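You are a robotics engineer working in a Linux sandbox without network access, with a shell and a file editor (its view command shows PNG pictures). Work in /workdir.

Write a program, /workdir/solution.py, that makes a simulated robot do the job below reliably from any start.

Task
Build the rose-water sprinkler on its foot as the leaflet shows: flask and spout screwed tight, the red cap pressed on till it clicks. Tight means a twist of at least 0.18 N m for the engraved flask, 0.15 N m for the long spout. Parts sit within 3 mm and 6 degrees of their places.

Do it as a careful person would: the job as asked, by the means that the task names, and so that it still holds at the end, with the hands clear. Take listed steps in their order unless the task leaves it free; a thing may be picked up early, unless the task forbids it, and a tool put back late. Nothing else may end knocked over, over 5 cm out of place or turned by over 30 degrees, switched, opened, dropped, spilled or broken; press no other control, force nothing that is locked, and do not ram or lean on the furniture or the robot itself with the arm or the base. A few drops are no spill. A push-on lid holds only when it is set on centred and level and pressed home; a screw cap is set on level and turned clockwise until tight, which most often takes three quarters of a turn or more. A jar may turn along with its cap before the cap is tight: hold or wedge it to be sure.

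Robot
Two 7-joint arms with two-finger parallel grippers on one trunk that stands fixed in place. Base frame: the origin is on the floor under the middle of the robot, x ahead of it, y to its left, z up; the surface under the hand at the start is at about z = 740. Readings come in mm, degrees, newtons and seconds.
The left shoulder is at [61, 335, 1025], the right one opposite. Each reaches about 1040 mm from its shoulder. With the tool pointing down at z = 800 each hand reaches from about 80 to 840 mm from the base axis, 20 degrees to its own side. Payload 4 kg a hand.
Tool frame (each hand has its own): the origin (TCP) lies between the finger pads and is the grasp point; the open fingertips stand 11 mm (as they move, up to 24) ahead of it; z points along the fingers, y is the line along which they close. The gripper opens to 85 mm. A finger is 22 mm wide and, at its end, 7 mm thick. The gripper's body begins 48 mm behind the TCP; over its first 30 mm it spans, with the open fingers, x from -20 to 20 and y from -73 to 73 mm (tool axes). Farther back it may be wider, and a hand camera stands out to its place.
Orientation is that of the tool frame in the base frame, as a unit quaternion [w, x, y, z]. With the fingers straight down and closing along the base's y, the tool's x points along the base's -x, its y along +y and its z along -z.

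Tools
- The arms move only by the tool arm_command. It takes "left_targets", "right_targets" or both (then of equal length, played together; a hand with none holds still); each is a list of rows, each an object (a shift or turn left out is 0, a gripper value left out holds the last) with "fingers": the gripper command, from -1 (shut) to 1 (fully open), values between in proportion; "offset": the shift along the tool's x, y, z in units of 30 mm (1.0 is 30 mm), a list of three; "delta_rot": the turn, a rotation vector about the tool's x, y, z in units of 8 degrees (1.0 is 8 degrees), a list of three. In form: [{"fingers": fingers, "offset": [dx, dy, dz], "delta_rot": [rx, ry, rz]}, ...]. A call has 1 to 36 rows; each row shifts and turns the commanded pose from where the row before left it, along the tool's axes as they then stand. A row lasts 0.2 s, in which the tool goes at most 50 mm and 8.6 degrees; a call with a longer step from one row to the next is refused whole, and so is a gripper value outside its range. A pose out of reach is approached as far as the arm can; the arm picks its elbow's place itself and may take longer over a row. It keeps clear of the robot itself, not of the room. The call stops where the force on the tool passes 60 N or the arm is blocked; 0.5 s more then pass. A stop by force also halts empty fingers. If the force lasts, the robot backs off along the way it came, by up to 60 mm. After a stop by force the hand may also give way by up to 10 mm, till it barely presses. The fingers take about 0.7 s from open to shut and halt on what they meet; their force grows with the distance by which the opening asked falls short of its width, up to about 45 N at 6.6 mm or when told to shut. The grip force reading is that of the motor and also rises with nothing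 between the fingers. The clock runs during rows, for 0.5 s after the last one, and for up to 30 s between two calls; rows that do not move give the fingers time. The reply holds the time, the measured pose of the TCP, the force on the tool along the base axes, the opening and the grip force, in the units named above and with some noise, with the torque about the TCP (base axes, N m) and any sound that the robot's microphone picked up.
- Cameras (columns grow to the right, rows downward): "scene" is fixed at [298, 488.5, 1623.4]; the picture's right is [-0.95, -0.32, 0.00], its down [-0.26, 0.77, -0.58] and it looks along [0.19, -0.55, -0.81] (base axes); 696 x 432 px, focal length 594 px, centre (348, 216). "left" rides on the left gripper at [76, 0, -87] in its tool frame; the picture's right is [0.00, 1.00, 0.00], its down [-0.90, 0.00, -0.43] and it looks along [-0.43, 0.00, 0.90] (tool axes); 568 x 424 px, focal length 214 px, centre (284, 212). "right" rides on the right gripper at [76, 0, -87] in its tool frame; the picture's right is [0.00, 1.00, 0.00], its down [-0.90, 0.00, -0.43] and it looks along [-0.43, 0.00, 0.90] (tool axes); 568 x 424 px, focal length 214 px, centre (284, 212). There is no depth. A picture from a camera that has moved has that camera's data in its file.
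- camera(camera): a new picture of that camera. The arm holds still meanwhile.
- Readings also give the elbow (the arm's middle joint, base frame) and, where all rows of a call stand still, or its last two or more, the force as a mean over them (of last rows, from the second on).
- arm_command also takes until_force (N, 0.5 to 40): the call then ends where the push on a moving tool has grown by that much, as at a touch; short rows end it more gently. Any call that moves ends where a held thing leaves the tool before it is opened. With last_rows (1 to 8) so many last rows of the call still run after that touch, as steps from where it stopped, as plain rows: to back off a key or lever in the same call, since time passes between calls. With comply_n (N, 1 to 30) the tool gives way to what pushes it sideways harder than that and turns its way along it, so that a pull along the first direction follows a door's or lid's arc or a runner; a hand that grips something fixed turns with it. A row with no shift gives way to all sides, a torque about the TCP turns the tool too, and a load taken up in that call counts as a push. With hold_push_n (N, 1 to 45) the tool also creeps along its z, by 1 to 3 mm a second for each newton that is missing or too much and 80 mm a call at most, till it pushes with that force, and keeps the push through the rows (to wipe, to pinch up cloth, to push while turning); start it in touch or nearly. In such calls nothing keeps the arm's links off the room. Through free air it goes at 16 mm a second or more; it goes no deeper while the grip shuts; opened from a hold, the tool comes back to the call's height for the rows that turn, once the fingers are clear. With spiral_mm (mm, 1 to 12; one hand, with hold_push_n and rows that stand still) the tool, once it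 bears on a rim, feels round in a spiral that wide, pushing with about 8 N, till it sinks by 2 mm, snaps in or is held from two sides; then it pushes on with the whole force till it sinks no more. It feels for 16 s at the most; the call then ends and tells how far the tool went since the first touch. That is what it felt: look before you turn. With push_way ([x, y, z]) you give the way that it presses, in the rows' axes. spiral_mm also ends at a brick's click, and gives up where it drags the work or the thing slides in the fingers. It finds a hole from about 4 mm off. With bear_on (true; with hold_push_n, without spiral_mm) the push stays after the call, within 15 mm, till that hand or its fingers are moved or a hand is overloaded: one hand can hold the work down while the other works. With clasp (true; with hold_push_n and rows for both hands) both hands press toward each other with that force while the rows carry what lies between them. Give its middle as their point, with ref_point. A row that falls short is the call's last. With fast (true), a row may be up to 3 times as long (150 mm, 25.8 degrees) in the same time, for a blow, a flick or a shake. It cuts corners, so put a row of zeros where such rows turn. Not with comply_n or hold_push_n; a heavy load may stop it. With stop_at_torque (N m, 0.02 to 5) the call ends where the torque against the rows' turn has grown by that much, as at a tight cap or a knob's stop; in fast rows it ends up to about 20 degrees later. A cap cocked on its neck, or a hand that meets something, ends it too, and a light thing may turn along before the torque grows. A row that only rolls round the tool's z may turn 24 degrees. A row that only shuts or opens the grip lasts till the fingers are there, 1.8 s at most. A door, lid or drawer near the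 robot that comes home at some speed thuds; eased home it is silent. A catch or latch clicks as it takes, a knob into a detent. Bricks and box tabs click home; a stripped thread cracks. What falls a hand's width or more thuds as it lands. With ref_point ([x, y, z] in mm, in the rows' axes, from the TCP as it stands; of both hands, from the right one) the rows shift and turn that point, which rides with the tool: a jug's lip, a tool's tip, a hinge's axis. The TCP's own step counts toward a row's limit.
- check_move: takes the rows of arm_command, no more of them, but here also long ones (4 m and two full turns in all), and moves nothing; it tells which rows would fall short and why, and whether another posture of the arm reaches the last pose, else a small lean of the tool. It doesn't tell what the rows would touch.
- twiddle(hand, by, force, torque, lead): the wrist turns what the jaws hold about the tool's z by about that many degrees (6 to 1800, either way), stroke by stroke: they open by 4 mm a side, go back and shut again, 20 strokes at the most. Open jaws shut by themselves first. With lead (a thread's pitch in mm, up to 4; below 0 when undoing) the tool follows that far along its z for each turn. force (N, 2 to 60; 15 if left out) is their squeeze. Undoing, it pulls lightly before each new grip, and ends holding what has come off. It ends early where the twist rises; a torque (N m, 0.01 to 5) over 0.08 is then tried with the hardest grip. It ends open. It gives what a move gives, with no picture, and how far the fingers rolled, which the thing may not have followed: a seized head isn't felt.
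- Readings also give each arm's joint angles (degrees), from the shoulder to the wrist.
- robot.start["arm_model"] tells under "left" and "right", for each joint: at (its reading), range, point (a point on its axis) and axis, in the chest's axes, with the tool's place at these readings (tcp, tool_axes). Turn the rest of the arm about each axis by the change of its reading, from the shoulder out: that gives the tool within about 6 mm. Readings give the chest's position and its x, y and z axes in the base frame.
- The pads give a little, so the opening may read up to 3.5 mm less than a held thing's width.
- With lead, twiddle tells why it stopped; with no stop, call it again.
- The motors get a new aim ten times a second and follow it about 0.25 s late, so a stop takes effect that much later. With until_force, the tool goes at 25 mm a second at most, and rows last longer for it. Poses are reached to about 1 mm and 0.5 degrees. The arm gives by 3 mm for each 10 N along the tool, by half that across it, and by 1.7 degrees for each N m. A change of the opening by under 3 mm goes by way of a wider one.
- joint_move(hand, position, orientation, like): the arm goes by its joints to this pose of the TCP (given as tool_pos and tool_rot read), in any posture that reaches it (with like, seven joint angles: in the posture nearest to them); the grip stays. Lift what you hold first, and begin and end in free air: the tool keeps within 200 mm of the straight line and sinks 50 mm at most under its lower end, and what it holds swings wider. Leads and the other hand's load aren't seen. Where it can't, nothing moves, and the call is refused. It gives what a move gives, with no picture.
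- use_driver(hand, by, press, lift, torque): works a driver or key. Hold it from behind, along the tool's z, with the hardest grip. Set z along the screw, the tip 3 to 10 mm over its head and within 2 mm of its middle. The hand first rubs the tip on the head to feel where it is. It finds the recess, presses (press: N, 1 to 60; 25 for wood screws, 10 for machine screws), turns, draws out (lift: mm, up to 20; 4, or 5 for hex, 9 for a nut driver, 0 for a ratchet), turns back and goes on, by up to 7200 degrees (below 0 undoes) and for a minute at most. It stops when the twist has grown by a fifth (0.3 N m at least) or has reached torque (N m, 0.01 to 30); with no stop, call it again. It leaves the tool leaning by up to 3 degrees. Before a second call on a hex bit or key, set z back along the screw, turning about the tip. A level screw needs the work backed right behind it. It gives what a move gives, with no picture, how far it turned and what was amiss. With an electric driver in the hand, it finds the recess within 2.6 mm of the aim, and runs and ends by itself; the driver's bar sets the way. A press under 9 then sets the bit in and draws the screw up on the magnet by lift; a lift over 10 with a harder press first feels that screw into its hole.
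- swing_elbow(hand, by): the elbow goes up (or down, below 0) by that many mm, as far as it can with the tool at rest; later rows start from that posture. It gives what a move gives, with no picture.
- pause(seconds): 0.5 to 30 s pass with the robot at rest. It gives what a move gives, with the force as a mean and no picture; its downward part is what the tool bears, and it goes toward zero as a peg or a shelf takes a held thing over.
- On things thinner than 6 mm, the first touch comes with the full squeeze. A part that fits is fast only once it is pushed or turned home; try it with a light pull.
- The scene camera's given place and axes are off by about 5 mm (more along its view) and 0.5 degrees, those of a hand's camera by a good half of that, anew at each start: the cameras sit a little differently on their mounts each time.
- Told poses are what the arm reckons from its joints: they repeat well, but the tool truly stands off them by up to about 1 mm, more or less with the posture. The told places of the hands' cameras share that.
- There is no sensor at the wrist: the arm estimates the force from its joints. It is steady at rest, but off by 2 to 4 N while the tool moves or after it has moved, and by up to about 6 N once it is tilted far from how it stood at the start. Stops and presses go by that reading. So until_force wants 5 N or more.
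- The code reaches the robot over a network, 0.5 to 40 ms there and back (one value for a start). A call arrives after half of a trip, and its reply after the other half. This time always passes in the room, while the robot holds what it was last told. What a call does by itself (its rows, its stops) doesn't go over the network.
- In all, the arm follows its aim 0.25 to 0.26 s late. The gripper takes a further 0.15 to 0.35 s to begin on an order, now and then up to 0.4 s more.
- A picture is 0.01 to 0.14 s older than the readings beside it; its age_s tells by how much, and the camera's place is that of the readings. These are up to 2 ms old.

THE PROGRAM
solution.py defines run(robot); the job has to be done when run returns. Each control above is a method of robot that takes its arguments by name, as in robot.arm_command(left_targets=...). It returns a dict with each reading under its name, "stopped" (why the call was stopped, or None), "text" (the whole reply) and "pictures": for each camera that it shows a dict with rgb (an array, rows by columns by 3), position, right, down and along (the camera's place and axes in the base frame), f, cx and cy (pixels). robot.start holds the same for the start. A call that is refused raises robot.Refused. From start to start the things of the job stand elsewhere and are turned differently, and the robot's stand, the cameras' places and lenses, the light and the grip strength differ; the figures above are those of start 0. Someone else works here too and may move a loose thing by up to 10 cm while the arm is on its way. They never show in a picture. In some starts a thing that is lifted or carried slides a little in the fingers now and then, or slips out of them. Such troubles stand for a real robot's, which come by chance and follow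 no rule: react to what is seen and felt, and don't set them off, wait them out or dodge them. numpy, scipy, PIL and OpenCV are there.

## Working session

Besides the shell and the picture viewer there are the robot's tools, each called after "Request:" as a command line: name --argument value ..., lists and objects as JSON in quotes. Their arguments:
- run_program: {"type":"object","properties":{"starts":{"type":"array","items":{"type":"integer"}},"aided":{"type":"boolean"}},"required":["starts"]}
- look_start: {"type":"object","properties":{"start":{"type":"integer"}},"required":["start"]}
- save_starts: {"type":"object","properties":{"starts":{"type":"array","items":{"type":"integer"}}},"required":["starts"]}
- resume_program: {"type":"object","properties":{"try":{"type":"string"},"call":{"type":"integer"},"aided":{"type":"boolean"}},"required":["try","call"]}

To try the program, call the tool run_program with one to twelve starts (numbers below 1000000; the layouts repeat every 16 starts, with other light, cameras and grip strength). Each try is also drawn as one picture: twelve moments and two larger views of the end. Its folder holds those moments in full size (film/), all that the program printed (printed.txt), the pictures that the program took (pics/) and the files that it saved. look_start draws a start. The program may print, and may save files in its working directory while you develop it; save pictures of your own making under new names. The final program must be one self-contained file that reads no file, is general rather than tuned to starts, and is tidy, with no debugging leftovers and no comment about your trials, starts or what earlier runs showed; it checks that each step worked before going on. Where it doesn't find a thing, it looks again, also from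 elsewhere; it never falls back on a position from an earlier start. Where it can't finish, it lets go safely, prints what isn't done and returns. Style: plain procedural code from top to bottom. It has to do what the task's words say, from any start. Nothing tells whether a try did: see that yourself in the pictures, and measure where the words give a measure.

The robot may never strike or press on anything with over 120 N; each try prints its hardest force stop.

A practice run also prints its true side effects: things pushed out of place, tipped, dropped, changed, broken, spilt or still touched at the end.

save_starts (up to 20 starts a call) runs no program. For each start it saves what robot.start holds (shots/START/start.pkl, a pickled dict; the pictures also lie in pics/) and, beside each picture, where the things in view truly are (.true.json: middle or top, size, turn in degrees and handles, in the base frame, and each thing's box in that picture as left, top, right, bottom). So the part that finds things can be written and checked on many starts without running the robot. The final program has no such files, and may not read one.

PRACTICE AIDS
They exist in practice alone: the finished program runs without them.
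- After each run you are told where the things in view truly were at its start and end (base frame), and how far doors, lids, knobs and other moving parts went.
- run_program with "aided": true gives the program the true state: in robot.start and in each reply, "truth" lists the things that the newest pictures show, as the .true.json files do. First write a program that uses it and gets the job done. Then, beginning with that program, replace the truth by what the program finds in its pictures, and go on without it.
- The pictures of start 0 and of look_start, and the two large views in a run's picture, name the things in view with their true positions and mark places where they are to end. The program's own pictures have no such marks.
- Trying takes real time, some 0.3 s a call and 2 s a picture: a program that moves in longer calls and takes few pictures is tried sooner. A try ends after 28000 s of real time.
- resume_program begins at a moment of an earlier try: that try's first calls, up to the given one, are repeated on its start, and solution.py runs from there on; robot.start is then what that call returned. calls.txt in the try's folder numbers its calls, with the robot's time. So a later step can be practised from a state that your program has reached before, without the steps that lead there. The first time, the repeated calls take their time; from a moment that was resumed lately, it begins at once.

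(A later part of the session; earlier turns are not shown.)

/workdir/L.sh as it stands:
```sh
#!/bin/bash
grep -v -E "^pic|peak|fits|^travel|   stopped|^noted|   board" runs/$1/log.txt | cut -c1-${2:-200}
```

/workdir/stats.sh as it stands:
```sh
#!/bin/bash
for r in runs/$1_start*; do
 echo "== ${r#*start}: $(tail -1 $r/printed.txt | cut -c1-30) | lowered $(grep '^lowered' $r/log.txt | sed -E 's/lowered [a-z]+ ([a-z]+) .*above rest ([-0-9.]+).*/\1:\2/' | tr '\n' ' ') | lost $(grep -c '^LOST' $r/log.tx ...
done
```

Request:
run_program --starts '[64,66,67,69,70,72,73,74,77,78,55,59]' --aided true

```text
start 64: the program ran to its end; ended at 628 s after 204 calls; force stops 0; side effects: none; picture: runs/017_start64/film.png
truly, at the start (base frame, mm): fluted cup middle [458.0, -109.0, 758.0], turned -166.0 degrees; blue ring middle [350.0, 29.0, 746.0], turned -165.0 degrees; engraved flask middle [455.0, 191.0, 792.0], turned -103.0 degrees; long spout middle [565.0, -170.0, 806.0], turned -90.0 degrees; red cap middle [419.0, 45.0, 764.0], turned -128.0 degrees; sprinkler foot middle [515.0, -20.0, 779.0], turned -90.0 degrees; red work board middle [515.0, -20.0, 751.0], turned -90.0 degrees; tumbler middle [575.0, -382.0, 769.0], turned -90.0 degrees; unfinished tray middle [725.0, 475.0, 761.0], turned -150.0 degrees
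truly, at the end (base frame, mm): blue ring middle [515.0, -21.0, 864.0], turned -138.0 degrees; engraved flask middle [515.0, -20.0, 838.0], turned -143.0 degrees; long spout middle [515.0, -20.0, 924.0], turned -94.0 degrees; red cap middle [515.0, -20.0, 982.0], turned 171.0 degrees; tumbler middle [575.0, -463.0, 769.0], turned -90.0 degrees; brown carton left bottom flap middle [388.0, -690.0, 748.0], turned to 0.0 degrees (shut 90.0, open 0.0); tumbler middle [575.0, -544.0, 769.0], turned -90.0 degrees; tumbler middle [575.0, -382.0, 769.0], turned -90.0 degrees; brown carton left wall middle [465.0, -690.0, 748.0], turned to 2.0 degrees (shut 90.0, open 0.0); brown carton front bottom flap middle [384.0, -720.0, 742.0], turned to 0.0 degrees (shut 90.0, open 0.0); brown carton middle [465.0, -720.0, 742.0], turned -90.0 degrees; brown carton left top flap middle [543.0, -690.0, 748.0], turned to 0.0 degrees (shut 90.0, open 0.0); tumbler middle [656.0, -463.0, 769.0], turned -90.0 degrees; tumbler middle [656.0, -544.0, 769.0], turned -90.0 degrees; tumbler middle [656.0, -382.0, 769.0], turned -90.0 degrees; brown carton front top flap middle [547.0, -720.0, 742.0], turned to 0.0 degrees (shut 90.0, open 0.0)
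truly, parts that move: brown carton left bottom flap turns from 90 (shut) to 0 (open) degrees: 0 at the start, 0 to 0 on the way, 0 at the end; brown carton left wall turns from 90 (shut) to 0 (open) degrees: 2 at the start, 2 to 2 on the way, 2 at the end; brown carton front bottom flap turns from 90 (shut) to 0 (open) degrees: 0 at the start, 0 to 0 on the way, 0 at the end; brown carton left top flap turns from 90 (shut) to 0 (open) degrees: 0 at the start, 0 to 0 on the way, 0 at the end; brown carton front top flap turns from 90 (shut) to 0 (open) degrees: 0 at the start, 0 to 0 on the way, 0 at the end
The sprinkler is built.

start 66: the program ran to its end; ended at 685 s after 242 calls; force stops 0; side effects: none; picture: runs/017_start66/film.png
truly, at the start (base frame, mm): fluted cup middle [530.0, 239.0, 758.0], turned -122.0 degrees; blue ring middle [594.0, -198.0, 758.0], turned -14.0 degrees; engraved flask middle [693.0, 134.0, 769.0], turned 95.0 degrees; long spout middle [565.0, -120.0, 806.0], turned -90.0 degrees; red cap middle [691.0, -115.0, 752.0], turned 73.0 degrees; tumbler middle [575.0, -332.0, 769.0], turned -90.0 degrees; tumbler middle [656.0, -332.0, 769.0], turned -90.0 degrees; tumbler middle [575.0, -413.0, 769.0], turned -90.0 degrees; tumbler middle [656.0, -413.0, 769.0], turned -90.0 degrees; tumbler middle [575.0, -494.0, 769.0], turned -90.0 degrees; sprinkler foot middle [515.0, 30.0, 779.0], turned -90.0 degrees; red work board middle [515.0, 30.0, 751.0], turned -90.0 degrees; tumbler middle [656.0, -494.0, 769.0], turned -90.0 degrees; unfinished tray middle [725.0, 525.0, 761.0], turned -150.0 degrees; sprinkler leaflet middle [827.0, 30.0, 873.0], turned -88.0 degrees; shipping label middle [693.0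, -620.0, 815.0], turned -90.0 degrees
truly, at the end (base frame, mm): fluted cup middle [515.0, 29.0, 792.0], turned -154.0 degrees; blue ring middle [514.0, 31.0, 864.0], turned -2.0 degrees; engraved flask middle [515.0, 30.0, 838.0], turned 0.0 degrees; long spout middle [515.0, 30.0, 924.0], turned -98.0 degrees; red cap middle [515.0, 30.0, 982.0], turned -44.0 degrees; brown carton left bottom flap middle [388.0, -640.0, 748.0], turned to 0.0 degrees (shut 90.0, open 0.0); brown carton front bottom flap middle [384.0, -670.0, 742.0], turned to 0.0 degrees (shut 90.0, open 0.0); brown carton left wall middle [465.0, -640.0, 748.0], turned to 2.0 degrees (shut 90.0, open 0.0); tumbler middle [575.0, -494.0, 769.0], turned -90.0 degrees; tumbler middle [575.0, -413.0, 769.0], turned -90.0 degrees; brown carton middle [465.0, -670.0, 742.0], turned -90.0 degrees; tumbler middle [575.0, -332.0, 769.0], turned -90.0 degrees; brown carton left top flap middle [542.0, -640.0, 748.0], turned to 0.0 degrees (shut 90.0, open 0.0); brown carton front top flap middle [546.0, -670.0, 742.0], turned to 0.0 degrees (shut 90.0, open 0.0); tumbler middle [656.0, -494.0, 769.0], turned -90.0 degrees; tumbler middle [656.0, -413.0, 769.0], turned -90.0 degrees
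truly, parts that move: brown carton left bottom flap turns from 90 (shut) to 0 (open) degrees: 0 at the start, 0 to 0 on the way, 0 at the end; brown carton front bottom flap turns from 90 (shut) to 0 (open) degrees: 0 at the start, 0 to 0 on the way, 0 at the end; brown carton left wall turns from 90 (shut) to 0 (open) degrees: 2 at the start, 2 to 2 on the way, 2 at the end; brown carton left top flap turns from 90 (shut) to 0 (open) degrees: 0 at the start, 0 to 0 on the way, 0 at the end; brown carton front top flap turns from 90 (shut) to 0 (open) degrees: 0 at the start, 0 to 0 on the way, 0 at the end
The sprinkler is built.

start 67: the program ran to its end; ended at 809 s after 242 calls; force stops 0; side effects: none; picture: runs/017_start67/film.png
truly, at the start (base frame, mm): fluted cup middle [545.0, -4.0, 758.0], turned -127.0 degrees; blue ring middle [511.0, 104.0, 758.0], turned 13.0 degrees; engraved flask middle [368.0, 157.0, 792.0], turned -173.0 degrees; long spout middle [515.0, -120.0, 806.0], turned -90.0 degrees; red cap middle [382.0, -212.0, 764.0], turned 91.0 degrees; sprinkler foot middle [465.0, 30.0, 779.0], turned -90.0 degrees; red work board middle [465.0, 30.0, 751.0], turned -90.0 degrees; tumbler middle [525.0, -332.0, 769.0], turned -90.0 degrees; tumbler middle [606.0, -332.0, 769.0], turned -90.0 degrees; tumbler middle [525.0, -413.0, 769.0], turned -90.0 degrees; tumbler middle [606.0, -413.0, 769.0], turned -90.0 degrees; sprinkler leaflet middle [772.0, -35.0, 873.0], turned -102.0 degrees
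truly, at the end (base frame, mm): fluted cup middle [465.0, 31.0, 792.0], turned -165.0 degrees; blue ring middle [465.0, 30.0, 864.0], turned -5.0 degrees; engraved flask middle [465.0, 30.0, 838.0], turned 36.0 degrees; long spout middle [465.0, 30.0, 924.0], turned -80.0 degrees; red cap middle [465.0, 30.0, 982.0], turned 91.0 degrees; brown carton left bottom flap middle [338.0, -640.0, 748.0], turned to 0.0 degrees (shut 90.0, open 0.0); tumbler middle [525.0, -494.0, 769.0], turned -90.0 degrees; tumbler middle [525.0, -413.0, 769.0], turned -90.0 degrees; brown carton left wall middle [415.0, -640.0, 748.0], turned to 2.0 degrees (shut 90.0, open 0.0); brown carton front bottom flap middle [334.0, -670.0, 742.0], turned to 0.0 degrees (shut 90.0, open 0.0); tumbler middle [525.0, -332.0, 769.0], turned -90.0 degrees; brown carton middle [415.0, -670.0, 742.0], turned -90.0 degrees; brown carton left top flap middle [492.0, -640.0, 748.0], turned to 0.0 degrees (shut 90.0, open 0.0); tumbler middle [606.0, -494.0, 769.0], turned -90.0 degrees; tumbler middle [606.0, -413.0, 769.0], turned -90.0 degrees; brown carton front top flap middle [496.0, -670.0, 742.0], turned to 0.0 degrees (shut 90.0, open 0.0)
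truly, parts that move: brown carton left bottom flap turns from 90 (shut) to 0 (open) degrees: 0 at the start, 0 to 0 on the way, 0 at the end; brown carton left wall turns from 90 (shut) to 0 (open) degrees: 2 at the start, 2 to 2 on the way, 2 at the end; brown carton front bottom flap turns from 90 (shut) to 0 (open) degrees: 0 at the start, 0 to 0 on the way, 0 at the end; brown carton left top flap turns from 90 (shut) to 0 (open) degrees: 0 at the start, 0 to 0 on the way, 0 at the end; brown carton front top flap turns from 90 (shut) to 0 (open) degrees: 0 at the start, 0 to 0 on the way, 0 at the end
The sprinkler is built.

start 69: the program ran to its end; ended at 868 s after 254 calls; force stops 0; side effects: none; picture: runs/017_start69/film.png
truly, at the start (base frame, mm): fluted cup middle [382.0, 253.0, 758.0], turned -52.0 degrees; blue ring middle [538.0, -26.0, 758.0], turned 108.0 degrees; engraved flask middle [675.0, 75.0, 766.0], turned -86.0 degrees; long spout middle [515.0, -70.0, 806.0], turned -90.0 degrees; red cap middle [525.0, -175.0, 764.0], turned -83.0 degrees; sprinkler foot middle [465.0, 80.0, 779.0], turned -90.0 degrees; red work board middle [465.0, 80.0, 751.0], turned -90.0 degrees; sprinkler leaflet middle [804.0, 107.0, 873.0], turned -88.0 degrees; tumbler middle [525.0, -282.0, 769.0], turned -90.0 degrees; tumbler middle [606.0, -282.0, 769.0], turned -90.0 degrees; tumbler middle [525.0, -363.0, 769.0], turned -90.0 degrees; tumbler middle [606.0, -363.0, 769.0], turned -90.0 degrees
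truly, at the end (base frame, mm): fluted cup middle [465.0, 81.0, 792.0], turned -53.0 degrees; blue ring middle [466.0, 80.0, 864.0], turned 105.0 degrees; engraved flask middle [465.0, 80.0, 838.0], turned 88.0 degrees; long spout middle [465.0, 80.0, 924.0], turned -28.0 degrees; red cap middle [465.0, 80.0, 982.0], turned -52.0 degrees; brown carton left bottom flap middle [338.0, -590.0, 748.0], turned to 0.0 degrees (shut 90.0, open 0.0); brown carton left wall middle [415.0, -590.0, 748.0], turned to 2.0 degrees (shut 90.0, open 0.0); brown carton front bottom flap middle [334.0, -620.0, 742.0], turned to 0.0 degrees (shut 90.0, open 0.0); tumbler middle [525.0, -444.0, 769.0], turned -90.0 degrees; brown carton middle [415.0, -620.0, 742.0], turned -90.0 degrees; tumbler middle [525.0, -363.0, 769.0], turned -90.0 degrees; brown carton left top flap middle [493.0, -590.0, 748.0], turned to 0.0 degrees (shut 90.0, open 0.0); brown carton front top flap middle [497.0, -620.0, 742.0], turned to 0.0 degrees (shut 90.0, open 0.0); tumbler middle [525.0, -282.0, 769.0], turned -90.0 degrees; tumbler middle [606.0, -444.0, 769.0], turned -90.0 degrees; shipping label middle [643.0, -570.0, 815.0], turned -90.0 degrees
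truly, parts that move: brown carton left bottom flap turns from 90 (shut) to 0 (open) degrees: 0 at the start, 0 to 0 on the way, 0 at the end; brown carton left wall turns from 90 (shut) to 0 (open) degrees: 2 at the start, 2 to 2 on the way, 2 at the end; brown carton front bottom flap turns from 90 (shut) to 0 (open) degrees: 0 at the start, 0 to 0 on the way, 0 at the end; brown carton left top flap turns from 90 (shut) to 0 (open) degrees: 0 at the start, 0 to 0 on the way, 0 at the end; brown carton front top flap turns from 90 (shut) to 0 (open) degrees: 0 at the start, 0 to 0 on the way, 0 at the end; brown carton back bottom flap turns from 90 (shut) to 0 (open) degrees: 0 at the start, 0 to 0 on the way, 0 at the end
The sprinkler is built.

start 70: the program ran to its end; ended at 1102 s after 321 calls; force stops 0; side effects: none; picture: runs/017_start70/film.png
truly, at the start (base frame, mm): fluted cup middle [454.0, 81.0, 758.0], turned -135.0 degrees; blue ring middle [619.0, -162.0, 758.0], turned -51.0 degrees; engraved flask middle [711.0, -14.0, 781.0], turned 68.0 degrees; long spout middle [615.0, -220.0, 806.0], turned -90.0 degrees; red cap middle [467.0, -65.0, 764.0], turned 16.0 degrees; sprinkler foot middle [565.0, -70.0, 779.0], turned -90.0 degrees; tumbler middle [625.0, -432.0, 769.0], turned -90.0 degrees; red work board middle [565.0, -70.0, 751.0], turned -90.0 degrees; tumbler middle [625.0, -513.0, 769.0], turned -90.0 degrees; tumbler middle [706.0, -432.0, 769.0], turned -90.0 degrees
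truly, at the end (base frame, mm): fluted cup middle [564.0, -69.0, 792.0], turned 98.0 degrees; blue ring middle [619.0, -162.0, 758.0], turned -51.0 degrees; engraved flask middle [711.0, -14.0, 781.0], turned 68.0 degrees; long spout middle [615.0, -220.0, 806.0], turned -90.0 degrees; red cap middle [467.0, -65.0, 764.0], turned 16.0 degrees; tumbler middle [625.0, -432.0, 769.0], turned -90.0 degrees; tumbler middle [625.0, -513.0, 769.0], turned -90.0 degrees; brown carton left bottom flap middle [438.0, -740.0, 748.0], turned to 0.0 degrees (shut 90.0, open 0.0); tumbler middle [625.0, -594.0, 769.0], turned -90.0 degrees; brown carton front bottom flap middle [434.0, -770.0, 742.0], turned to 0.0 degrees (shut 90.0, open 0.0); brown carton left wall middle [515.0, -740.0, 748.0], turned to 2.0 degrees (shut 90.0, open 0.0); brown carton middle [515.0, -770.0, 742.0], turned -90.0 degrees
truly, parts that move: brown carton left bottom flap turns from 90 (shut) to 0 (open) degrees: 0 at the start, 0 to 0 on the way, 0 at the end; brown carton front bottom flap turns from 90 (shut) to 0 (open) degrees: 0 at the start, 0 to 0 on the way, 0 at the end; brown carton left wall turns from 90 (shut) to 0 (open) degrees: 2 at the start, 2 to 2 on the way, 2 at the end; brown carton left top flap turns from 90 (shut) to 0 (open) degrees: 0 at the start, 0 to 0 on the way, 0 at the end
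Not fitted: fluted cup, engraved flask, blue ring, long spout, red cap

start 72: the program ran to its end; ended at 717 s after 217 calls; force stops 0; side effects: none; picture: runs/017_start72/film.png
truly, at the start (base frame, mm): fluted cup middle [393.0, 168.0, 758.0], turned -80.0 degrees; blue ring middle [336.0, -298.0, 752.0], turned 100.0 degrees; engraved flask middle [677.0, 85.0, 763.0], turned 83.0 degrees; long spout middle [515.0, -220.0, 806.0], turned -90.0 degrees; red cap middle [419.0, 1.0, 764.0], turned -170.0 degrees; tumbler middle [525.0, -432.0, 769.0], turned -90.0 degrees; tumbler middle [606.0, -432.0, 769.0], turned -90.0 degrees; tumbler middle [525.0, -513.0, 769.0], turned -90.0 degrees; tumbler middle [606.0, -513.0, 769.0], turned -90.0 degrees; tumbler middle [525.0, -594.0, 769.0], turned -90.0 degrees; tumbler middle [606.0, -594.0, 769.0], turned -90.0 degrees; sprinkler leaflet middle [799.0, -164.0, 873.0], turned -78.0 degrees; sprinkler foot middle [465.0, -70.0, 779.0], turned -90.0 degrees; shipping label middle [643.0, -720.0, 815.0], turned -90.0 degrees; red work board middle [465.0, -70.0, 751.0], turned -90.0 degrees; label feeder middle [676.0, -720.0, 777.0], turned -90.0 degrees
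truly, at the end (base frame, mm): fluted cup middle [464.0, -69.0, 792.0], turned -82.0 degrees; blue ring middle [464.0, -69.0, 864.0], turned 33.0 degrees; engraved flask middle [465.0, -70.0, 838.0], turned -95.0 degrees; long spout middle [465.0, -70.0, 924.0], turned -95.0 degrees; red cap middle [465.0, -70.0, 982.0], turned -125.0 degrees; tumbler middle [525.0, -432.0, 769.0], turned -90.0 degrees; tumbler middle [525.0, -513.0, 769.0], turned -90.0 degrees; tumbler middle [525.0, -594.0, 769.0], turned -90.0 degrees; tumbler middle [606.0, -432.0, 769.0], turned -90.0 degrees; tumbler middle [606.0, -513.0, 769.0], turned -90.0 degrees; brown carton left bottom flap middle [338.0, -740.0, 748.0], turned to 0.0 degrees (shut 90.0, open 0.0); brown carton left wall middle [415.0, -740.0, 748.0], turned to 2.0 degrees (shut 90.0, open 0.0); tumbler middle [606.0, -594.0, 769.0], turned -90.0 degrees; brown carton front bottom flap middle [334.0, -770.0, 742.0], turned to 0.0 degrees (shut 90.0, open 0.0); brown carton left top flap middle [493.0, -740.0, 748.0], turned to 0.0 degrees (shut 90.0, open 0.0); brown carton middle [415.0, -770.0, 742.0], turned -90.0 degrees
truly, parts that move: brown carton left bottom flap turns from 90 (shut) to 0 (open) degrees: 0 at the start, 0 to 0 on the way, 0 at the end; brown carton left wall turns from 90 (shut) to 0 (open) degrees: 2 at the start, 2 to 2 on the way, 2 at the end; brown carton front bottom flap turns from 90 (shut) to 0 (open) degrees: 0 at the start, 0 to 0 on the way, 0 at the end; brown carton left top flap turns from 90 (shut) to 0 (open) degrees: 0 at the start, 0 to 0 on the way, 0 at the end
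The sprinkler is built.

start 73: the program ran to its end; ended at 1239 s after 370 calls; force stops 0; side effects: none; picture: runs/017_start73/film.png
truly, at the start (base frame, mm): fluted cup middle [611.0, 30.0, 758.0], turned 85.0 degrees; blue ring middle [574.0, -60.0, 758.0], turned 32.0 degrees; engraved flask middle [426.0, 170.0, 792.0], turned 29.0 degrees; long spout middle [565.0, -120.0, 806.0], turned -90.0 degrees; red cap middle [490.0, -49.0, 764.0], turned -2.0 degrees; sprinkler foot middle [515.0, 30.0, 779.0], turned -90.0 degrees; tumbler middle [575.0, -332.0, 769.0], turned -90.0 degrees; red work board middle [515.0, 30.0, 751.0], turned -90.0 degrees; tumbler middle [575.0, -413.0, 769.0], turned -90.0 degrees; tumbler middle [656.0, -332.0, 769.0], turned -90.0 degrees; tumbler middle [656.0, -413.0, 769.0], turned -90.0 degrees
truly, at the end (base frame, mm): fluted cup middle [515.0, 30.0, 792.0], turned 72.0 degrees; blue ring middle [516.0, 31.0, 864.0], turned 62.0 degrees; engraved flask middle [515.0, 30.0, 838.0], turned 6.0 degrees; long spout middle [571.0, -184.0, 763.0], turned 23.0 degrees; red cap middle [490.0, -49.0, 764.0], turned -2.0 degrees; brown carton left bottom flap middle [388.0, -640.0, 748.0], turned to 0.0 degrees (shut 90.0, open 0.0); brown carton front bottom flap middle [384.0, -670.0, 742.0], turned to 0.0 degrees (shut 90.0, open 0.0); brown carton left wall middle [465.0, -640.0, 748.0], turned to 2.0 degrees (shut 90.0, open 0.0); tumbler middle [575.0, -494.0, 769.0], turned -90.0 degrees; tumbler middle [575.0, -413.0, 769.0], turned -90.0 degrees; brown carton middle [465.0, -670.0, 742.0], turned -90.0 degrees; tumbler middle [575.0, -332.0, 769.0], turned -90.0 degrees; brown carton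 left top flap middle [543.0, -640.0, 748.0], turned to 0.0 degrees (shut 90.0, open 0.0); brown carton front top flap middle [547.0, -670.0, 742.0], turned to 0.0 degrees (shut 90.0, open 0.0); tumbler middle [656.0, -494.0, 769.0], turned -90.0 degrees; tumbler middle [656.0, -413.0, 769.0], turned -90.0 degrees
truly, parts that move: brown carton left bottom flap turns from 90 (shut) to 0 (open) degrees: 0 at the start, 0 to 0 on the way, 0 at the end; brown carton front bottom flap turns from 90 (shut) to 0 (open) degrees: 0 at the start, 0 to 0 on the way, 0 at the end; brown carton left wall turns from 90 (shut) to 0 (open) degrees: 2 at the start, 2 to 2 on the way, 2 at the end; brown carton left top flap turns from 90 (shut) to 0 (open) degrees: 0 at the start, 0 to 0 on the way, 0 at the end; brown carton front top flap turns from 90 (shut) to 0 (open) degrees: 0 at the start, 0 to 0 on the way, 0 at the end; brown carton back bottom flap turns from 90 (shut) to 0 (open) degrees: 0 at the start, 0 to 0 on the way, 0 at the end
Not fitted: long spout, red cap

start 74: the program ran to its end; ended at 965 s after 298 calls; force stops 0; side effects: none; picture: runs/017_start74/film.png
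truly, at the start (base frame, mm): fluted cup middle [417.0, 272.0, 758.0], turned -64.0 degrees; blue ring middle [450.0, -115.0, 758.0], turned -92.0 degrees; engraved flask middle [621.0, 234.0, 792.0], turned -134.0 degrees; long spout middle [565.0, -70.0, 806.0], turned -90.0 degrees; red cap middle [397.0, 179.0, 764.0], turned -25.0 degrees; tumbler middle [575.0, -282.0, 769.0], turned -90.0 degrees; tumbler middle [656.0, -282.0, 769.0], turned -90.0 degrees; tumbler middle [575.0, -363.0, 769.0], turned -90.0 degrees; sprinkler foot middle [515.0, 80.0, 779.0], turned -90.0 degrees; tumbler middle [656.0, -363.0, 769.0], turned -90.0 degrees; red work board middle [515.0, 80.0, 751.0], turned -90.0 degrees; sprinkler leaflet middle [834.0, -46.0, 873.0], turned -84.0 degrees; tumbler middle [575.0, -444.0, 769.0], turned -90.0 degrees; tumbler middle [656.0, -444.0, 769.0], turned -90.0 degrees
truly, at the end (base frame, mm): fluted cup middle [563.0, 123.0, 763.0], turned -32.0 degrees; blue ring middle [450.0, -115.0, 758.0], turned -92.0 degrees; engraved flask middle [621.0, 234.0, 792.0], turned -134.0 degrees; long spout middle [565.0, -70.0, 806.0], turned -90.0 degrees; red cap middle [397.0, 179.0, 764.0], turned -25.0 degrees; brown carton left bottom flap middle [388.0, -590.0, 748.0], turned to 0.0 degrees (shut 90.0, open 0.0); brown carton front bottom flap middle [384.0, -620.0, 742.0], turned to 0.0 degrees (shut 90.0, open 0.0); brown carton left wall middle [465.0, -590.0, 748.0], turned to 2.0 degrees (shut 90.0, open 0.0); brown carton middle [465.0, -620.0, 742.0], turned -90.0 degrees; tumbler middle [575.0, -444.0, 769.0], turned -90.0 degrees; brown carton left top flap middle [543.0, -590.0, 748.0], turned to 0.0 degrees (shut 90.0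, open 0.0); tumbler middle [575.0, -363.0, 769.0], turned -90.0 degrees; brown carton front top flap middle [547.0, -620.0, 742.0], turned to 0.0 degrees (shut 90.0, open 0.0); brown carton back bottom flap middle [384.0, -760.0, 751.0], turned to 0.0 degrees (shut 90.0, open 0.0); tumbler middle [575.0, -282.0, 769.0], turned -90.0 degrees; tumbler middle [656.0, -444.0, 769.0], turned -90.0 degrees
truly, parts that move: brown carton left bottom flap turns from 90 (shut) to 0 (open) degrees: 0 at the start, 0 to 0 on the way, 0 at the end; brown carton front bottom flap turns from 90 (shut) to 0 (open) degrees: 0 at the start, 0 to 0 on the way, 0 at the end; brown carton left wall turns from 90 (shut) to 0 (open) degrees: 2 at the start, 2 to 2 on the way, 2 at the end; brown carton left top flap turns from 90 (shut) to 0 (open) degrees: 0 at the start, 0 to 0 on the way, 0 at the end; brown carton front top flap turns from 90 (shut) to 0 (open) degrees: 0 at the start, 0 to 0 on the way, 0 at the end; brown carton back bottom flap turns from 90 (shut) to 0 (open) degrees: 0 at the start, 0 to 0 on the way, 0 at the end; brown carton back wall turns from 90 (shut) to 0 (open) degrees: 178 at the start, 178 to 178 on the way, 178 at the end
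Not fitted: fluted cup, engraved flask, blue ring, long spout, red cap

start 77: the program ran to its end; ended at 918 s after 304 calls; force stops 0; side effects: none; picture: runs/017_start77/film.png
truly, at the start (base frame, mm): fluted cup middle [366.0, -102.0, 758.0], turned 54.0 degrees; blue ring middle [549.0, -111.0, 758.0], turned -149.0 degrees; engraved flask middle [545.0, 63.0, 792.0], turned -109.0 degrees; long spout middle [515.0, -220.0, 806.0], turned -90.0 degrees; red cap middle [348.0, 15.0, 764.0], turned 73.0 degrees; sprinkler foot middle [465.0, -70.0, 779.0], turned -90.0 degrees; tumbler middle [525.0, -432.0, 769.0], turned -90.0 degrees; red work board middle [465.0, -70.0, 751.0], turned -90.0 degrees; tumbler middle [606.0, -432.0, 769.0], turned -90.0 degrees; sprinkler leaflet middle [786.0, -187.0, 873.0], turned -80.0 degrees; tumbler middle [525.0, -513.0, 769.0], turned -90.0 degrees; tumbler middle [606.0, -513.0, 769.0], turned -90.0 degrees
truly, at the end (base frame, mm): fluted cup middle [465.0, -70.0, 792.0], turned 37.0 degrees; blue ring middle [549.0, -111.0, 758.0], turned -149.0 degrees; engraved flask middle [537.0, 46.0, 777.0], turned -153.0 degrees; long spout middle [515.0, -220.0, 806.0], turned -90.0 degrees; red cap middle [348.0, 15.0, 764.0], turned 73.0 degrees; tumbler middle [525.0, -432.0, 769.0], turned -90.0 degrees; tumbler middle [525.0, -513.0, 769.0], turned -90.0 degrees; tumbler middle [525.0, -594.0, 769.0], turned -90.0 degrees; tumbler middle [606.0, -432.0, 769.0], turned -90.0 degrees; tumbler middle [606.0, -513.0, 769.0], turned -90.0 degrees; brown carton left bottom flap middle [338.0, -740.0, 748.0], turned to 0.0 degrees (shut 90.0, open 0.0); brown carton left wall middle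 [415.0, -740.0, 748.0], turned to 2.0 degrees (shut 90.0, open 0.0); tumbler middle [606.0, -594.0, 769.0], turned -90.0 degrees; brown carton front bottom flap middle [334.0, -770.0, 742.0], turned to 0.0 degrees (shut 90.0, open 0.0); brown carton left top flap middle [493.0, -740.0, 748.0], turned to 0.0 degrees (shut 90.0, open 0.0); brown carton middle [415.0, -770.0, 742.0], turned -90.0 degrees
truly, parts that move: brown carton left bottom flap turns from 90 (shut) to 0 (open) degrees: 0 at the start, 0 to 0 on the way, 0 at the end; brown carton left wall turns from 90 (shut) to 0 (open) degrees: 2 at the start, 2 to 2 on the way, 2 at the end; brown carton front bottom flap turns from 90 (shut) to 0 (open) degrees: 0 at the start, 0 to 0 on the way, 0 at the end; brown carton left top flap turns from 90 (shut) to 0 (open) degrees: 0 at the start, 0 to 0 on the way, 0 at the end; brown carton front top flap turns from 90 (shut) to 0 (open) degrees: 0 at the start, 0 to 0 on the way, 0 at the end
Not fitted: engraved flask, blue ring, long spout, red cap

start 78: the program ran to its end; ended at 1255 s after 434 calls; force stops 0; side effects: none; picture: runs/017_start78/film.png
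truly, at the start (base frame, mm): fluted cup middle [624.0, 31.0, 746.0], turned -108.0 degrees; blue ring middle [505.0, -204.0, 758.0], turned -129.0 degrees; engraved flask middle [351.0, 54.0, 792.0], turned 107.0 degrees; long spout middle [515.0, -120.0, 806.0], turned -90.0 degrees; red cap middle [603.0, -33.0, 752.0], turned 52.0 degrees; sprinkler foot middle [465.0, 30.0, 779.0], turned -90.0 degrees; tumbler middle [525.0, -332.0, 769.0], turned -90.0 degrees; red work board middle [465.0, 30.0, 751.0], turned -90.0 degrees; tumbler middle [606.0, -332.0, 769.0], turned -90.0 degrees; tumbler middle [525.0, -413.0, 769.0], turned -90.0 degrees; tumbler middle [606.0, -413.0, 769.0], turned -90.0 degrees; sprinkler leaflet middle [793.0, -3.0, 873.0], turned -90.0 degrees; tumbler middle [525.0, -494.0, 769.0], turned -90.0 degrees; tumbler middle [606.0, -494.0, 769.0], turned -90.0 degrees
truly, at the end (base frame, mm): blue ring middle [465.0, 30.0, 864.0], turned -132.0 degrees; engraved flask middle [465.0, 30.0, 838.0], turned 82.0 degrees; long spout middle [465.0, 30.0, 924.0], turned 116.0 degrees; red cap middle [465.0, 30.0, 982.0], turned 68.0 degrees; brown carton left bottom flap middle [338.0, -640.0, 748.0], turned to 0.0 degrees (shut 90.0, open 0.0); tumbler middle [525.0, -494.0, 769.0], turned -90.0 degrees; tumbler middle [525.0, -413.0, 769.0], turned -90.0 degrees; brown carton left wall middle [415.0, -640.0, 748.0], turned to 2.0 degrees (shut 90.0, open 0.0); brown carton front bottom flap middle [334.0, -670.0, 742.0], turned to 0.0 degrees (shut 90.0, open 0.0); tumbler middle [525.0, -332.0, 769.0], turned -90.0 degrees; brown carton middle [415.0, -670.0, 742.0], turned -90.0 degrees; brown carton left top flap middle [493.0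, -640.0, 748.0], turned to 0.0 degrees (shut 90.0, open 0.0); tumbler middle [606.0, -494.0, 769.0], turned -90.0 degrees; tumbler middle [606.0, -413.0, 769.0], turned -90.0 degrees; brown carton front top flap middle [497.0, -670.0, 742.0], turned to 0.0 degrees (shut 90.0, open 0.0); tumbler middle [606.0, -332.0, 769.0], turned -90.0 degrees
truly, parts that move: brown carton left bottom flap turns from 90 (shut) to 0 (open) degrees: 0 at the start, 0 to 0 on the way, 0 at the end; brown carton left wall turns from 90 (shut) to 0 (open) degrees: 2 at the start, 2 to 2 on the way, 2 at the end; brown carton front bottom flap turns from 90 (shut) to 0 (open) degrees: 0 at the start, 0 to 0 on the way, 0 at the end; brown carton left top flap turns from 90 (shut) to 0 (open) degrees: 0 at the start, 0 to 0 on the way, 0 at the end; brown carton front top flap turns from 90 (shut) to 0 (open) degrees: 0 at the start, 0 to 0 on the way, 0 at the end
The sprinkler is built.

start 55: the program ran to its end; ended at 605 s after 174 calls; force stops 0; side effects: none; picture: runs/017_start55/film.png
truly, at the start (base frame, mm): fluted cup middle [553.0, 143.0, 758.0], turned 89.0 degrees; blue ring middle [668.0, -29.0, 746.0], turned -143.0 degrees; engraved flask middle [696.0, -213.0, 767.0], turned 91.0 degrees; long spout middle [565.0, -220.0, 806.0], turned -90.0 degrees; red cap middle [425.0, -62.0, 764.0], turned -91.0 degrees; sprinkler foot middle [515.0, -70.0, 779.0], turned -90.0 degrees; red work board middle [515.0, -70.0, 751.0], turned -90.0 degrees; tumbler middle [575.0, -432.0, 769.0], turned -90.0 degrees; tumbler middle [656.0, -432.0, 769.0], turned -90.0 degrees; tumbler middle [575.0, -513.0, 769.0], turned -90.0 degrees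; sprinkler leaflet middle [863.0, -39.0, 873.0], turned -102.0 degrees; tumbler middle [656.0, -513.0, 769.0], turned -90.0 degrees; tumbler middle [575.0, -594.0, 769.0], turned -90.0 degrees; unfinished tray middle [725.0, 425.0, 761.0], turned -150.0 degrees
truly, at the end (base frame, mm): fluted cup middle [516.0, -70.0, 792.0], turned 70.0 degrees; blue ring middle [668.0, -29.0, 746.0], turned -143.0 degrees; engraved flask middle [582.0, -179.0, 777.0], turned -118.0 degrees; long spout middle [564.0, -221.0, 806.0], turned -90.0 degrees; red cap middle [425.0, -62.0, 764.0], turned -91.0 degrees; tumbler middle [575.0, -432.0, 769.0], turned -90.0 degrees; tumbler middle [575.0, -513.0, 769.0], turned -90.0 degrees; tumbler middle [575.0, -594.0, 769.0], turned -90.0 degrees; brown carton left bottom flap middle [388.0, -740.0, 748.0], turned to 0.0 degrees (shut 90.0, open 0.0); brown carton left wall middle [465.0, -740.0, 748.0], turned to 2.0 degrees (shut 90.0, open 0.0); brown carton front bottom flap middle [384.0, -770.0, 742.0], turned to 0.0 degrees (shut 90.0, open 0.0); tumbler middle [656.0, -432.0, 769.0], turned -90.0 degrees; tumbler middle [656.0, -513.0, 769.0], turned -90.0 degrees; brown carton middle [465.0, -770.0, 742.0], turned -90.0 degrees; tumbler middle [656.0, -594.0, 769.0], turned -90.0 degrees; brown carton left top flap middle [543.0, -740.0, 748.0], turned to 0.0 degrees (shut 90.0, open 0.0)
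truly, parts that move: brown carton left bottom flap turns from 90 (shut) to 0 (open) degrees: 0 at the start, 0 to 0 on the way, 0 at the end; brown carton left wall turns from 90 (shut) to 0 (open) degrees: 2 at the start, 2 to 2 on the way, 2 at the end; brown carton front bottom flap turns from 90 (shut) to 0 (open) degrees: 0 at the start, 0 to 0 on the way, 0 at the end; brown carton left top flap turns from 90 (shut) to 0 (open) degrees: 0 at the start, 0 to 0 on the way, 0 at the end
Not fitted: engraved flask, blue ring, long spout, red cap

start 59: the program ran to its end; ended at 639 s after 207 calls; force stops 0; side effects: none; picture: runs/017_start59/film.png
truly, at the start (base frame, mm): fluted cup middle [535.0, -158.0, 758.0], turned 164.0 degrees; blue ring middle [375.0, -178.0, 758.0], turned -80.0 degrees; engraved flask middle [379.0, 146.0, 792.0], turned 1.0 degrees; long spout middle [515.0, -220.0, 806.0], turned -90.0 degrees; red cap middle [363.0, -391.0, 753.0], turned -58.0 degrees; sprinkler foot middle [465.0, -70.0, 779.0], turned -90.0 degrees; red work board middle [465.0, -70.0, 751.0], turned -90.0 degrees; tumbler middle [525.0, -432.0, 769.0], turned -90.0 degrees; tumbler middle [606.0, -432.0, 769.0], turned -90.0 degrees; tumbler middle [525.0, -513.0, 769.0], turned -90.0 degrees; tumbler middle [606.0, -513.0, 769.0], turned -90.0 degrees; tumbler middle [525.0, -594.0, 769.0], turned -90.0 degrees
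truly, at the end (base frame, mm): blue ring middle [465.0, -71.0, 864.0], turned -97.0 degrees; engraved flask middle [465.0, -70.0, 838.0], turned -23.0 degrees; long spout middle [465.0, -70.0, 924.0], turned -91.0 degrees; red cap middle [465.0, -70.0, 982.0], turned 56.0 degrees; tumbler middle [525.0, -432.0, 769.0], turned -90.0 degrees; tumbler middle [525.0, -513.0, 769.0], turned -90.0 degrees; tumbler middle [525.0, -594.0, 769.0], turned -90.0 degrees; tumbler middle [606.0, -432.0, 769.0], turned -90.0 degrees; tumbler middle [606.0, -513.0, 769.0], turned -90.0 degrees; brown carton left bottom flap middle [338.0, -740.0, 748.0], turned to 0.0 degrees (shut 90.0, open 0.0); brown carton left wall middle [415.0, -740.0, 748.0], turned to 2.0 degrees (shut 90.0, open 0.0); tumbler middle [606.0, -594.0, 769.0], turned -90.0 degrees; brown carton front bottom flap middle [334.0, -770.0, 742.0], turned to 0.0 degrees (shut 90.0, open 0.0); brown carton left top flap middle [493.0, -740.0, 748.0], turned to 0.0 degrees (shut 90.0, open 0.0); brown carton middle [415.0, -770.0, 742.0], turned -90.0 degrees; unfinished tray middle [675.0, 425.0, 761.0], turned -150.0 degrees
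truly, parts that move: brown carton left bottom flap turns from 90 (shut) to 0 (open) degrees: 0 at the start, 0 to 0 on the way, 0 at the end; brown carton left wall turns from 90 (shut) to 0 (open) degrees: 2 at the start, 2 to 2 on the way, 2 at the end; brown carton front bottom flap turns from 90 (shut) to 0 (open) degrees: 0 at the start, 0 to 0 on the way, 0 at the end; brown carton left top flap turns from 90 (shut) to 0 (open) degrees: 0 at the start, 0 to 0 on the way, 0 at the end
The sprinkler is built.
```

```bash
cd /workdir; ./stats.sh 017 | cut -c1-250; for s in 55 70; do echo "#### $s"; ./L.sh 017_start$s 170 | grep -v -E "^calib|ribs|   stud" | head -34; done
```

```text
== 55: Not fitted: engraved flask, bl | lowered cup:0.7  | lost 2 ref 0 noway 0 miss 0 | turned  | grip 38.2 | minstack 0.57 
== 59: The sprinkler is built. | lowered cup:0.5 flask:-0.1 ring:-0.2 spout:-0.6 cap:-0.3  | lost 2 ref 0 noway 0 miss 0 | turned 1099.0 1080.0  | grip 24.4 | minstack 0.40 0.41 
== 64: The sprinkler is built. | lowered cup:0.7 flask:0.6 ring:0.1 spout:0.1 cap:3.8 cap:5.7 cap:-1.5  | lost 0 ref 0 noway 0 miss 0 | turned 1089.0 1083.0  | grip 33.3 | minstack 0.31 0.31 
== 66: The sprinkler is built. | lowered cup:-1.4 flask:6.7 flask:6.1 flask:6.2 flask:6.2 flask:6.4 flask:6.2 flask:1.8 ring:-0.3 spout:0.7 cap:-0.8  | lost 0 ref 0 noway 0 miss 0 | turned 1075.0 1075.0  | grip 28.6 | minstack 0.39 0.39 
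== 67: The sprinkler is built. | lowered cup:-0.5 flask:0.2 ring:-0.6 spout:1.6 cap:-0.3  | lost 2 ref 0 noway 0 miss 0 | turned 400 1086.0 1085.0  | grip 35.0 | minstack 0.15 0.16 
== 69: The sprinkler is built. | lowered cup:0.5 flask:0.1 ring:0.2 spout:-0.8 cap:5.0 cap:5.3 cap:-0.2  | lost 0 ref 0 noway 0 miss 0 | turned 1074.0 400 1083.0  | grip 35.5 | minstack 0.01 0.02 
== 70: Not fitted: fluted cup, engrav | lowered cup:0.4  | lost 0 ref 0 noway 0 miss 1 | turned  | grip 36.5 | minstack 0.11 0.12 
== 72: The sprinkler is built. | lowered cup:-0.2 flask:0.6 ring:-1.1 spout:-0.7 cap:0.3  | lost 0 ref 0 noway 0 miss 0 | turned 1091.0 1073.0  | grip 32.5 | minstack 0.37 0.43 
== 73: Not fitted: long spout, red ca | lowered cup:-0.0 flask:1.2 ring:-0.8  | lost 0 ref 0 noway 0 miss 0 | turned 1092.0  | grip 40.9 | minstack 0.00 0.00 
== 74: Not fitted: fluted cup, engrav | lowered  | lost 1 ref 0 noway 0 miss 0 | turned  | grip 25.6 | minstack 0.07 0.08 
== 77: Not fitted: engraved flask, bl | lowered cup:0.2  | lost 3 ref 0 noway 0 miss 0 | turned  | grip 23.8 | minstack 0.00 0.00 
== 78: The sprinkler is built. | lowered cup:0.8 flask:0.4 ring:0.1 spout:3.0 spout:2.8 spout:2.8 spout:2.8 spout:2.9 spout:2.9 spout:3.1 spout:2.7 spout:2.6 spout:2.9 spout:3.0 spout:2.6 spout:-0.7 cap:-0.3  | lost 2 ref 0 noway 0 miss 0 | turned 10
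#### 55
INJECT 7 set() /workdir/runs/017_start55
===== fluted cup 94.0
close fluted cup 2 mid [553.5 143.  758. ] tilt 0 az 0 merit 0.89 TRUE [553.0, 143.0, 758.0] tilt 0
plan fluted cup left stage 0 grips 37 [3.2 4.7 4.9 4.9 5.9 6.4 6.3 7.1]
gripped fluted cup 44.8 38.2 pitch 0 134.4
hold fluted cup shift 0.0 match 0.66 now [ 0.  -0.  23.4] [  0.    0.  -57.3] true err [-0.2  0.2 -0.4] tilt 1 w 44.8
hold fluted cup shift 1.0 match 0.70 now [ 0.   1.  23.4] [  0.    0.  -57.3] true err [-0.2 -0.8 -0.4] tilt 1 w 44.8
carry fluted cup way cost 0.9 top 847.8 to [516.6 -69.8 844.4]
hold fluted cup shift -0.4 match 0.55 now [ 0.  1. 23.] [  0.    0.  -57.3] true err [-0.5  0.4 -0.6] tilt 5 w 44.4
lowered fluted cup [0. 0.] above rest 0.7 [-0.2, -0.5, 3.0] False True
on stack fluted cup miss 0.7 mid [516.5 -70.3 792.1] tilt 0 az -146 merit 0.57 TRUE [516.0, -70.0, 792.0] tilt 0
===== engraved flask 148.3
close engraved flask 2 mid [ 696.4 -212.4  766.8] tilt 97 az -1 merit 0.55 TRUE [696.0, -213.0, 767.0] tilt 97
plan engraved flask right stage 0 grips 95 [inf inf inf inf inf inf inf inf inf inf inf inf]
plan engraved flask right stage 1 grips 95 [ 8.6  8.5  8.5  9.4  9.1 10.1 10.  10.2]
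gripped engraved flask 57.0 38.3 pitch 11 180.1
hold engraved flask shift -0.8 match 0.25 now [-28.4   0.    1.5] [54.5  0.  17.7] true err [-0.2 -0.3  0.5] tilt 97 w 57.0
hold engraved flask shift -0.6 match 0.30 now [-28.4  -0.6   1.5] [54.5  0.  17.7] true err [-0.2  0.3  0.5] tilt 97 w 57.0
   short [ 7.9  0.3 10.4] 0.022694574655988037 
LOST engraved flask namespace(place=array([ 663.5, -210.7,  806.4]), axis=array([ 1. , -0. , -0.1])) None 
   short [ -6.6  -0.3 -10.9] 0.025551436530283106 
close engraved flask 2 mid [ 681.4 -183.6  765.8] tilt 100 az 6 merit 0.49 TRUE [681.0, -184.0, 765.0] tilt 101
plan engraved flask right stage 0 grips 88 [inf inf inf inf inf inf inf inf inf inf inf inf]
plan engraved flask right stage 1 grips 88 [ 9.3  9.3 10.5 10.6 10.8 10.8 11.  11. ]
gripped engraved flask 57.4 38.9 pitch 2 215.1
hold engraved flask shift -0.8 match 0.28 now [-29.2   0.    4.6] [56.   0.  11.9] true err [ 0.2 -0.8 -0.1] tilt 101 w 57.4
hold engraved flask shift -0.4 match 0.23 now [-29.2  -0.4   4.6] [56.   0.  11.9] true err [ 0.2 -0.4 -0.1] tilt 101 w 57.4
carry engraved flask way cost 0.1 top 812.2853511861312 to [ 585.4 -156.1  812.3]
put down engraved flask namespace(place=array([ 591.2, -185.6,  794.1]), axis=array([-0.2,  0.9, -0.4])) stopped in row 10 (right hand): the force on the tool changed by 
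close engraved flask 2 mid [ 586.9 -155.   777.6] tilt 101 az 98 merit 0.42 TRUE [586.0, -155.0, 777.0] tilt 101
plan engraved flask right stage 0 grips 217 [16.3 19.6  inf 17.6 16.2 18.4 17.1  inf 16.6 17.8]
gripped engraved flask 57.4 38.2 pitch 47 253.4
hold engraved flask shift -0.8 match 0.28 now [22.9 -0.  27.1] [-46.4   0.  -33.7] true err [ 0.1 -0.1  0.7] tilt 101 w 57.4
hold engraved flask shift -0.4 match 0.20 now [22.9 -0.4 27.1] [-46.4   0.  -33.7] true err [0.1 0.3 0.7] tilt 101 w 57.4
#### 70
INJECT 6 {'mid ring', 'flip'} /workdir/runs/017_start70
===== fluted cup 94.1
close fluted cup 2 mid [452.3  81.9 758. ] tilt 0 az 180 merit 0.78 TRUE [454.0, 81.0, 758.0] tilt 0
plan fluted cup left stage 0 grips 41 [4.  5.5 5.7 5.6 6.7 7.2 7.1 8. ]
missed fluted cup [-0.  -0.7  0.2] 0.0 None
close fluted cup 2 mid [518.9  24.5 758. ] tilt 0 az 0 merit 0.87 TRUE [520.0, 24.0, 758.0] tilt 0
close fluted cup 2 mid [519.1  24.2 758. ] tilt 0 az 0 merit 0.83 TRUE [520.0, 24.0, 758.0] tilt 0
plan fluted cup left stage 0 grips 37 [4.6 6.1 6.3 6.3 7.4 7.8 7.8 8. ]
gripped fluted cup 44.0 36.5 pitch 0 168.1
hold fluted cup shift 1.2 match 0.46 now [ 1.2  0.  23.4] [  0.    0.  -57.3] true err [-0.6  0.6 -0.3] tilt 0 w 44.0
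hold fluted cup shift -1.2 match 0.70 now [ 1.2 -1.2 23.4] [  0.    0.  -57.3] true err [-0.6  1.8 -0.3] tilt 0 w 44.0
INJECTED flip
carry fluted cup way cost 1.5 top 880.3615657579834 to [480.4  73.4 880.4]
handed right 44.0 42.5 [-3.5, 2.1, -0.6] [-1.5, -2.1, -2.2]
carry fluted cup way cost 1.9 top 882.4 to [ 495.  -278.9  797.5]
put down fluted cup namespace(place=array([ 496.5, -279.7,  760.8]), axis=array([-0., -0.,  1.])) stopped in row 10 (right hand): the force on the tool changed by as much
   short [-1.2  1.2 -8.4] 0.001877880001650516 
close fluted cup 2 mid [ 497.  -277.6  758. ] tilt 0 az 0 merit 0.37 TRUE [496.0, -280.0, 758.0] tilt 180
close fluted cup 2 mid [ 497.2 -277.4  758. ] tilt 0 az 0 merit 0.37 TRUE [496.0, -280.0, 758.0] tilt 180
close fluted cup 2 mid [ 497.3 -277.2  758. ] tilt 0 az 0 merit 0.34 TRUE [496.0, -280.0, 758.0] tilt 180
on stack fluted cup miss 2.7 mid [562.5 -70.4 792. ] tilt 0 az 40 merit 0.16 TRUE [496.0, -280.0, 758.0] tilt 180
on stack fluted cup miss 4.8 mid [563.7 -64.4 792. ] tilt 0 az 8 merit 0.12 TRUE [496.0, -280.0, 758.0] tilt 180
on stack fluted cup miss 3.3 mid [562.2 -70.  792. ] tilt 0 az -11 merit 0.11 TRUE [496.0, -280.0, 758.0] tilt 180
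on stack fluted cup miss 4.2 mid [564.  -64.3 792. ] tilt 0 az 8 merit 0.12 TRUE [496.0, -280.0, 758.0] tilt 180
close fluted cup 2 mid [ 496.8 -278.1  758. ] tilt 0 az 0 merit 0.41 TRUE [496.0, -280.0, 758.0] tilt 180
plan fluted cup right stage 0 grips 37 [4.3 5.8 6.  6.2 7.  7.5 7.7 8.3]
gripped fluted cup 44.0 37.1 pitch 0 372.2
hold fluted cup shift 0.4 match 0.31 now [ 0.4 -0.  23.4] [  0.    0.  -57.3] true err [-1.3  0.   0.3] tilt 180 w 44.0
hold fluted cup shift -0.4 match 0.26 now [ 0.4 -0.4 23.4] [  0.    0.  -57.3] true err [-1.3  0.4  0.3] tilt 180 w 44.0
carry fluted cup way cost 0.8 top 844.4058109605012 to [565.  -68.9 844.4]
hold fluted cup shift 0.0 match 0.27 now [ 0.4 -0.4 23.4] [  0.    0.  -57.3] true err [-1.4  0.   0.8] tilt 180 w 44.0
lowered fluted cup [0. 0.] above rest 0.4 [0.0, -1.7, 0.3] False True
on stack fluted cup miss 1.4 mid [563.9 -68.5 792. ] tilt 0 az 8 merit 0.22 TRUE [564.0, -69.0, 792.0] tilt 180
on stack fluted cup miss 0.3 mid [564.7 -68.4 792. ] tilt 0 az 20 merit 0.20 TRUE [564.0, -69.0, 792.0] tilt 180
```

```bash
cd /workdir && ./L.sh 017_start55 170 | grep -v -E "^calib|ribs|   stud|^hold" | sed -n '23,50p'; echo; grep -E "ribs|^close fluted|handed" runs/017_start70/log.txt | sed -n '14,40p' | cut -c1-120;  echo; ./L.sh 017_start64 170 | grep -E "ribs|^close fluted|handed|put down|press|INJ" | tail -22
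```

```text
close engraved flask 2 mid [ 586.9 -155.   777.6] tilt 101 az 98 merit 0.42 TRUE [586.0, -155.0, 777.0] tilt 101
plan engraved flask right stage 0 grips 217 [16.3 19.6  inf 17.6 16.2 18.4 17.1  inf 16.6 17.8]
gripped engraved flask 57.4 38.2 pitch 47 253.4
   short [0.6 5.7 6.4] 0.007737090894576401 
LOST engraved flask namespace(place=array([ 593.7, -187.8,  816.5]), axis=array([-0.1,  1. , -0.2])) None 
   short [-0.9 -4.9 -6.6] 0.005642696321621066 
close engraved flask 2 mid [ 582.7 -178.5  777.6] tilt 102 az 124 merit 0.43 TRUE [582.0, -179.0, 777.0] tilt 101
plan engraved flask right stage 0 grips 0 []
plan engraved flask right stage 1 grips 0 []
close engraved flask 2 mid [ 583.  -179.4  777.7] tilt 101 az 124 merit 0.43 TRUE [582.0, -179.0, 777.0] tilt 101
plan engraved flask left stage 0 grips 0 []
plan engraved flask left stage 1 grips 0 []
close engraved flask 2 mid [ 582.8 -178.7  777.8] tilt 102 az 124 merit 0.46 TRUE [582.0, -179.0, 777.0] tilt 101
plan engraved flask right stage 0 grips 0 []
plan engraved flask right stage 1 grips 0 []
close engraved flask 2 mid [ 582.8 -179.3  778.3] tilt 101 az 124 merit 0.43 TRUE [582.0, -179.0, 777.0] tilt 101
plan engraved flask left stage 0 grips 0 []
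plan engraved flask left stage 1 grips 0 []
close engraved flask 2 mid [ 582.7 -178.6  777.5] tilt 102 az 124 merit 0.46 TRUE [582.0, -179.0, 777.0] tilt 101
plan engraved flask right stage 0 grips 0 []
plan engraved flask right stage 1 grips 0 []
close engraved flask 2 mid [ 583.  -179.3  778.1] tilt 101 az 124 merit 0.43 TRUE [582.0, -179.0, 777.0] tilt 101
plan engraved flask left stage 0 grips 0 []
plan engraved flask left stage 1 grips 0 []
close engraved flask 2 mid [ 582.6 -178.6  777.9] tilt 102 az 124 merit 0.46 TRUE [582.0, -179.0, 777.0] tilt 101
plan engraved flask right stage 0 grips 0 []
plan engraved flask right stage 1 grips 0 []
close engraved flask 2 mid [ 583.1 -179.5  778. ] tilt 102 az 124 merit 0.43 TRUE [582.0, -179.0, 777.0] tilt 101

   ribs [4.6]
   ribs [63.1]
close fluted cup 2 mid [519.1  24.2 758. ] tilt 0 az 0 merit 0.83 TRUE [520.0, 24.0, 758.0] tilt 0
handed right 44.0 42.5 [-3.5, 2.1, -0.6] [-1.5, -2.1, -2.2]
   ribs [14.6 13.2]
   ribs [3.4]
   ribs [37.6 13.3]
   ribs [0.9]
close fluted cup 2 mid [ 497.  -277.6  758. ] tilt 0 az 0 merit 0.37 TRUE [496.0, -280.0, 758.0] tilt 180
   ribs [12.4 25.2]
   ribs [8.3]
   ribs [17.1 11.5]
   ribs [8.1]
close fluted cup 2 mid [ 497.2 -277.4  758. ] tilt 0 az 0 merit 0.37 TRUE [496.0, -280.0, 758.0] tilt 180
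   ribs [12.9 22.6]
   ribs [8.8]
   ribs [68.8 13.8]
   ribs [6.5]
close fluted cup 2 mid [ 497.3 -277.2  758. ] tilt 0 az 0 merit 0.34 TRUE [496.0, -280.0, 758.0] tilt 180
   ribs [4.3 3.4]
   ribs [1.7]
   ribs [1.2 0.2]
   ribs [4.2]
   ribs [2.]
   ribs [0.6]
   ribs [10.4  0.3]
   ribs [ 7.8 10.9]

INJECT 0 {'flip', 'nopress'} /workdir/runs/017_start64
   ribs [0.8 1.8 1.3]
   ribs [57.1 18.9 21.5]
   ribs [6.6 6.6 1. ]
   ribs [1.2 1.1 0.2]
   ribs [0.8 5.2]
   ribs [2.4 1.2 0.8]
   ribs [2.6 3.4 0.9]
   ribs [9.]
   ribs [65.3]
   ribs [96.6]
close fluted cup 2 mid [ 458.3 -108.5  758. ] tilt 0 az 0 merit 0.86 TRUE [458.0, -109.0, 758.0] tilt 0
INJECTED flip
handed right 0.0 44.0 [-0.9, -3.1, 3.0] [0.5, -3.6, 1.4]
put down fluted cup namespace(place=array([ 445. , -108.8,  751.3]), axis=array([ 0., -0.,  1.])) stopped in row 11 (right hand): the force on the tool changed by as much
   ribs [0.5 0.6]
   ribs [92.1 14.6]
   ribs [3.9]
   ribs [0.8]
close fluted cup 2 mid [ 446.7 -109.1  758. ] tilt 0 az 0 merit 0.90 TRUE [446.0, -109.0, 758.0] tilt 0
   ribs [0.7]
press 22 [ 514.3  -19.  1017.6] [-1.3, -1.6, 19.6] heard: snap
```

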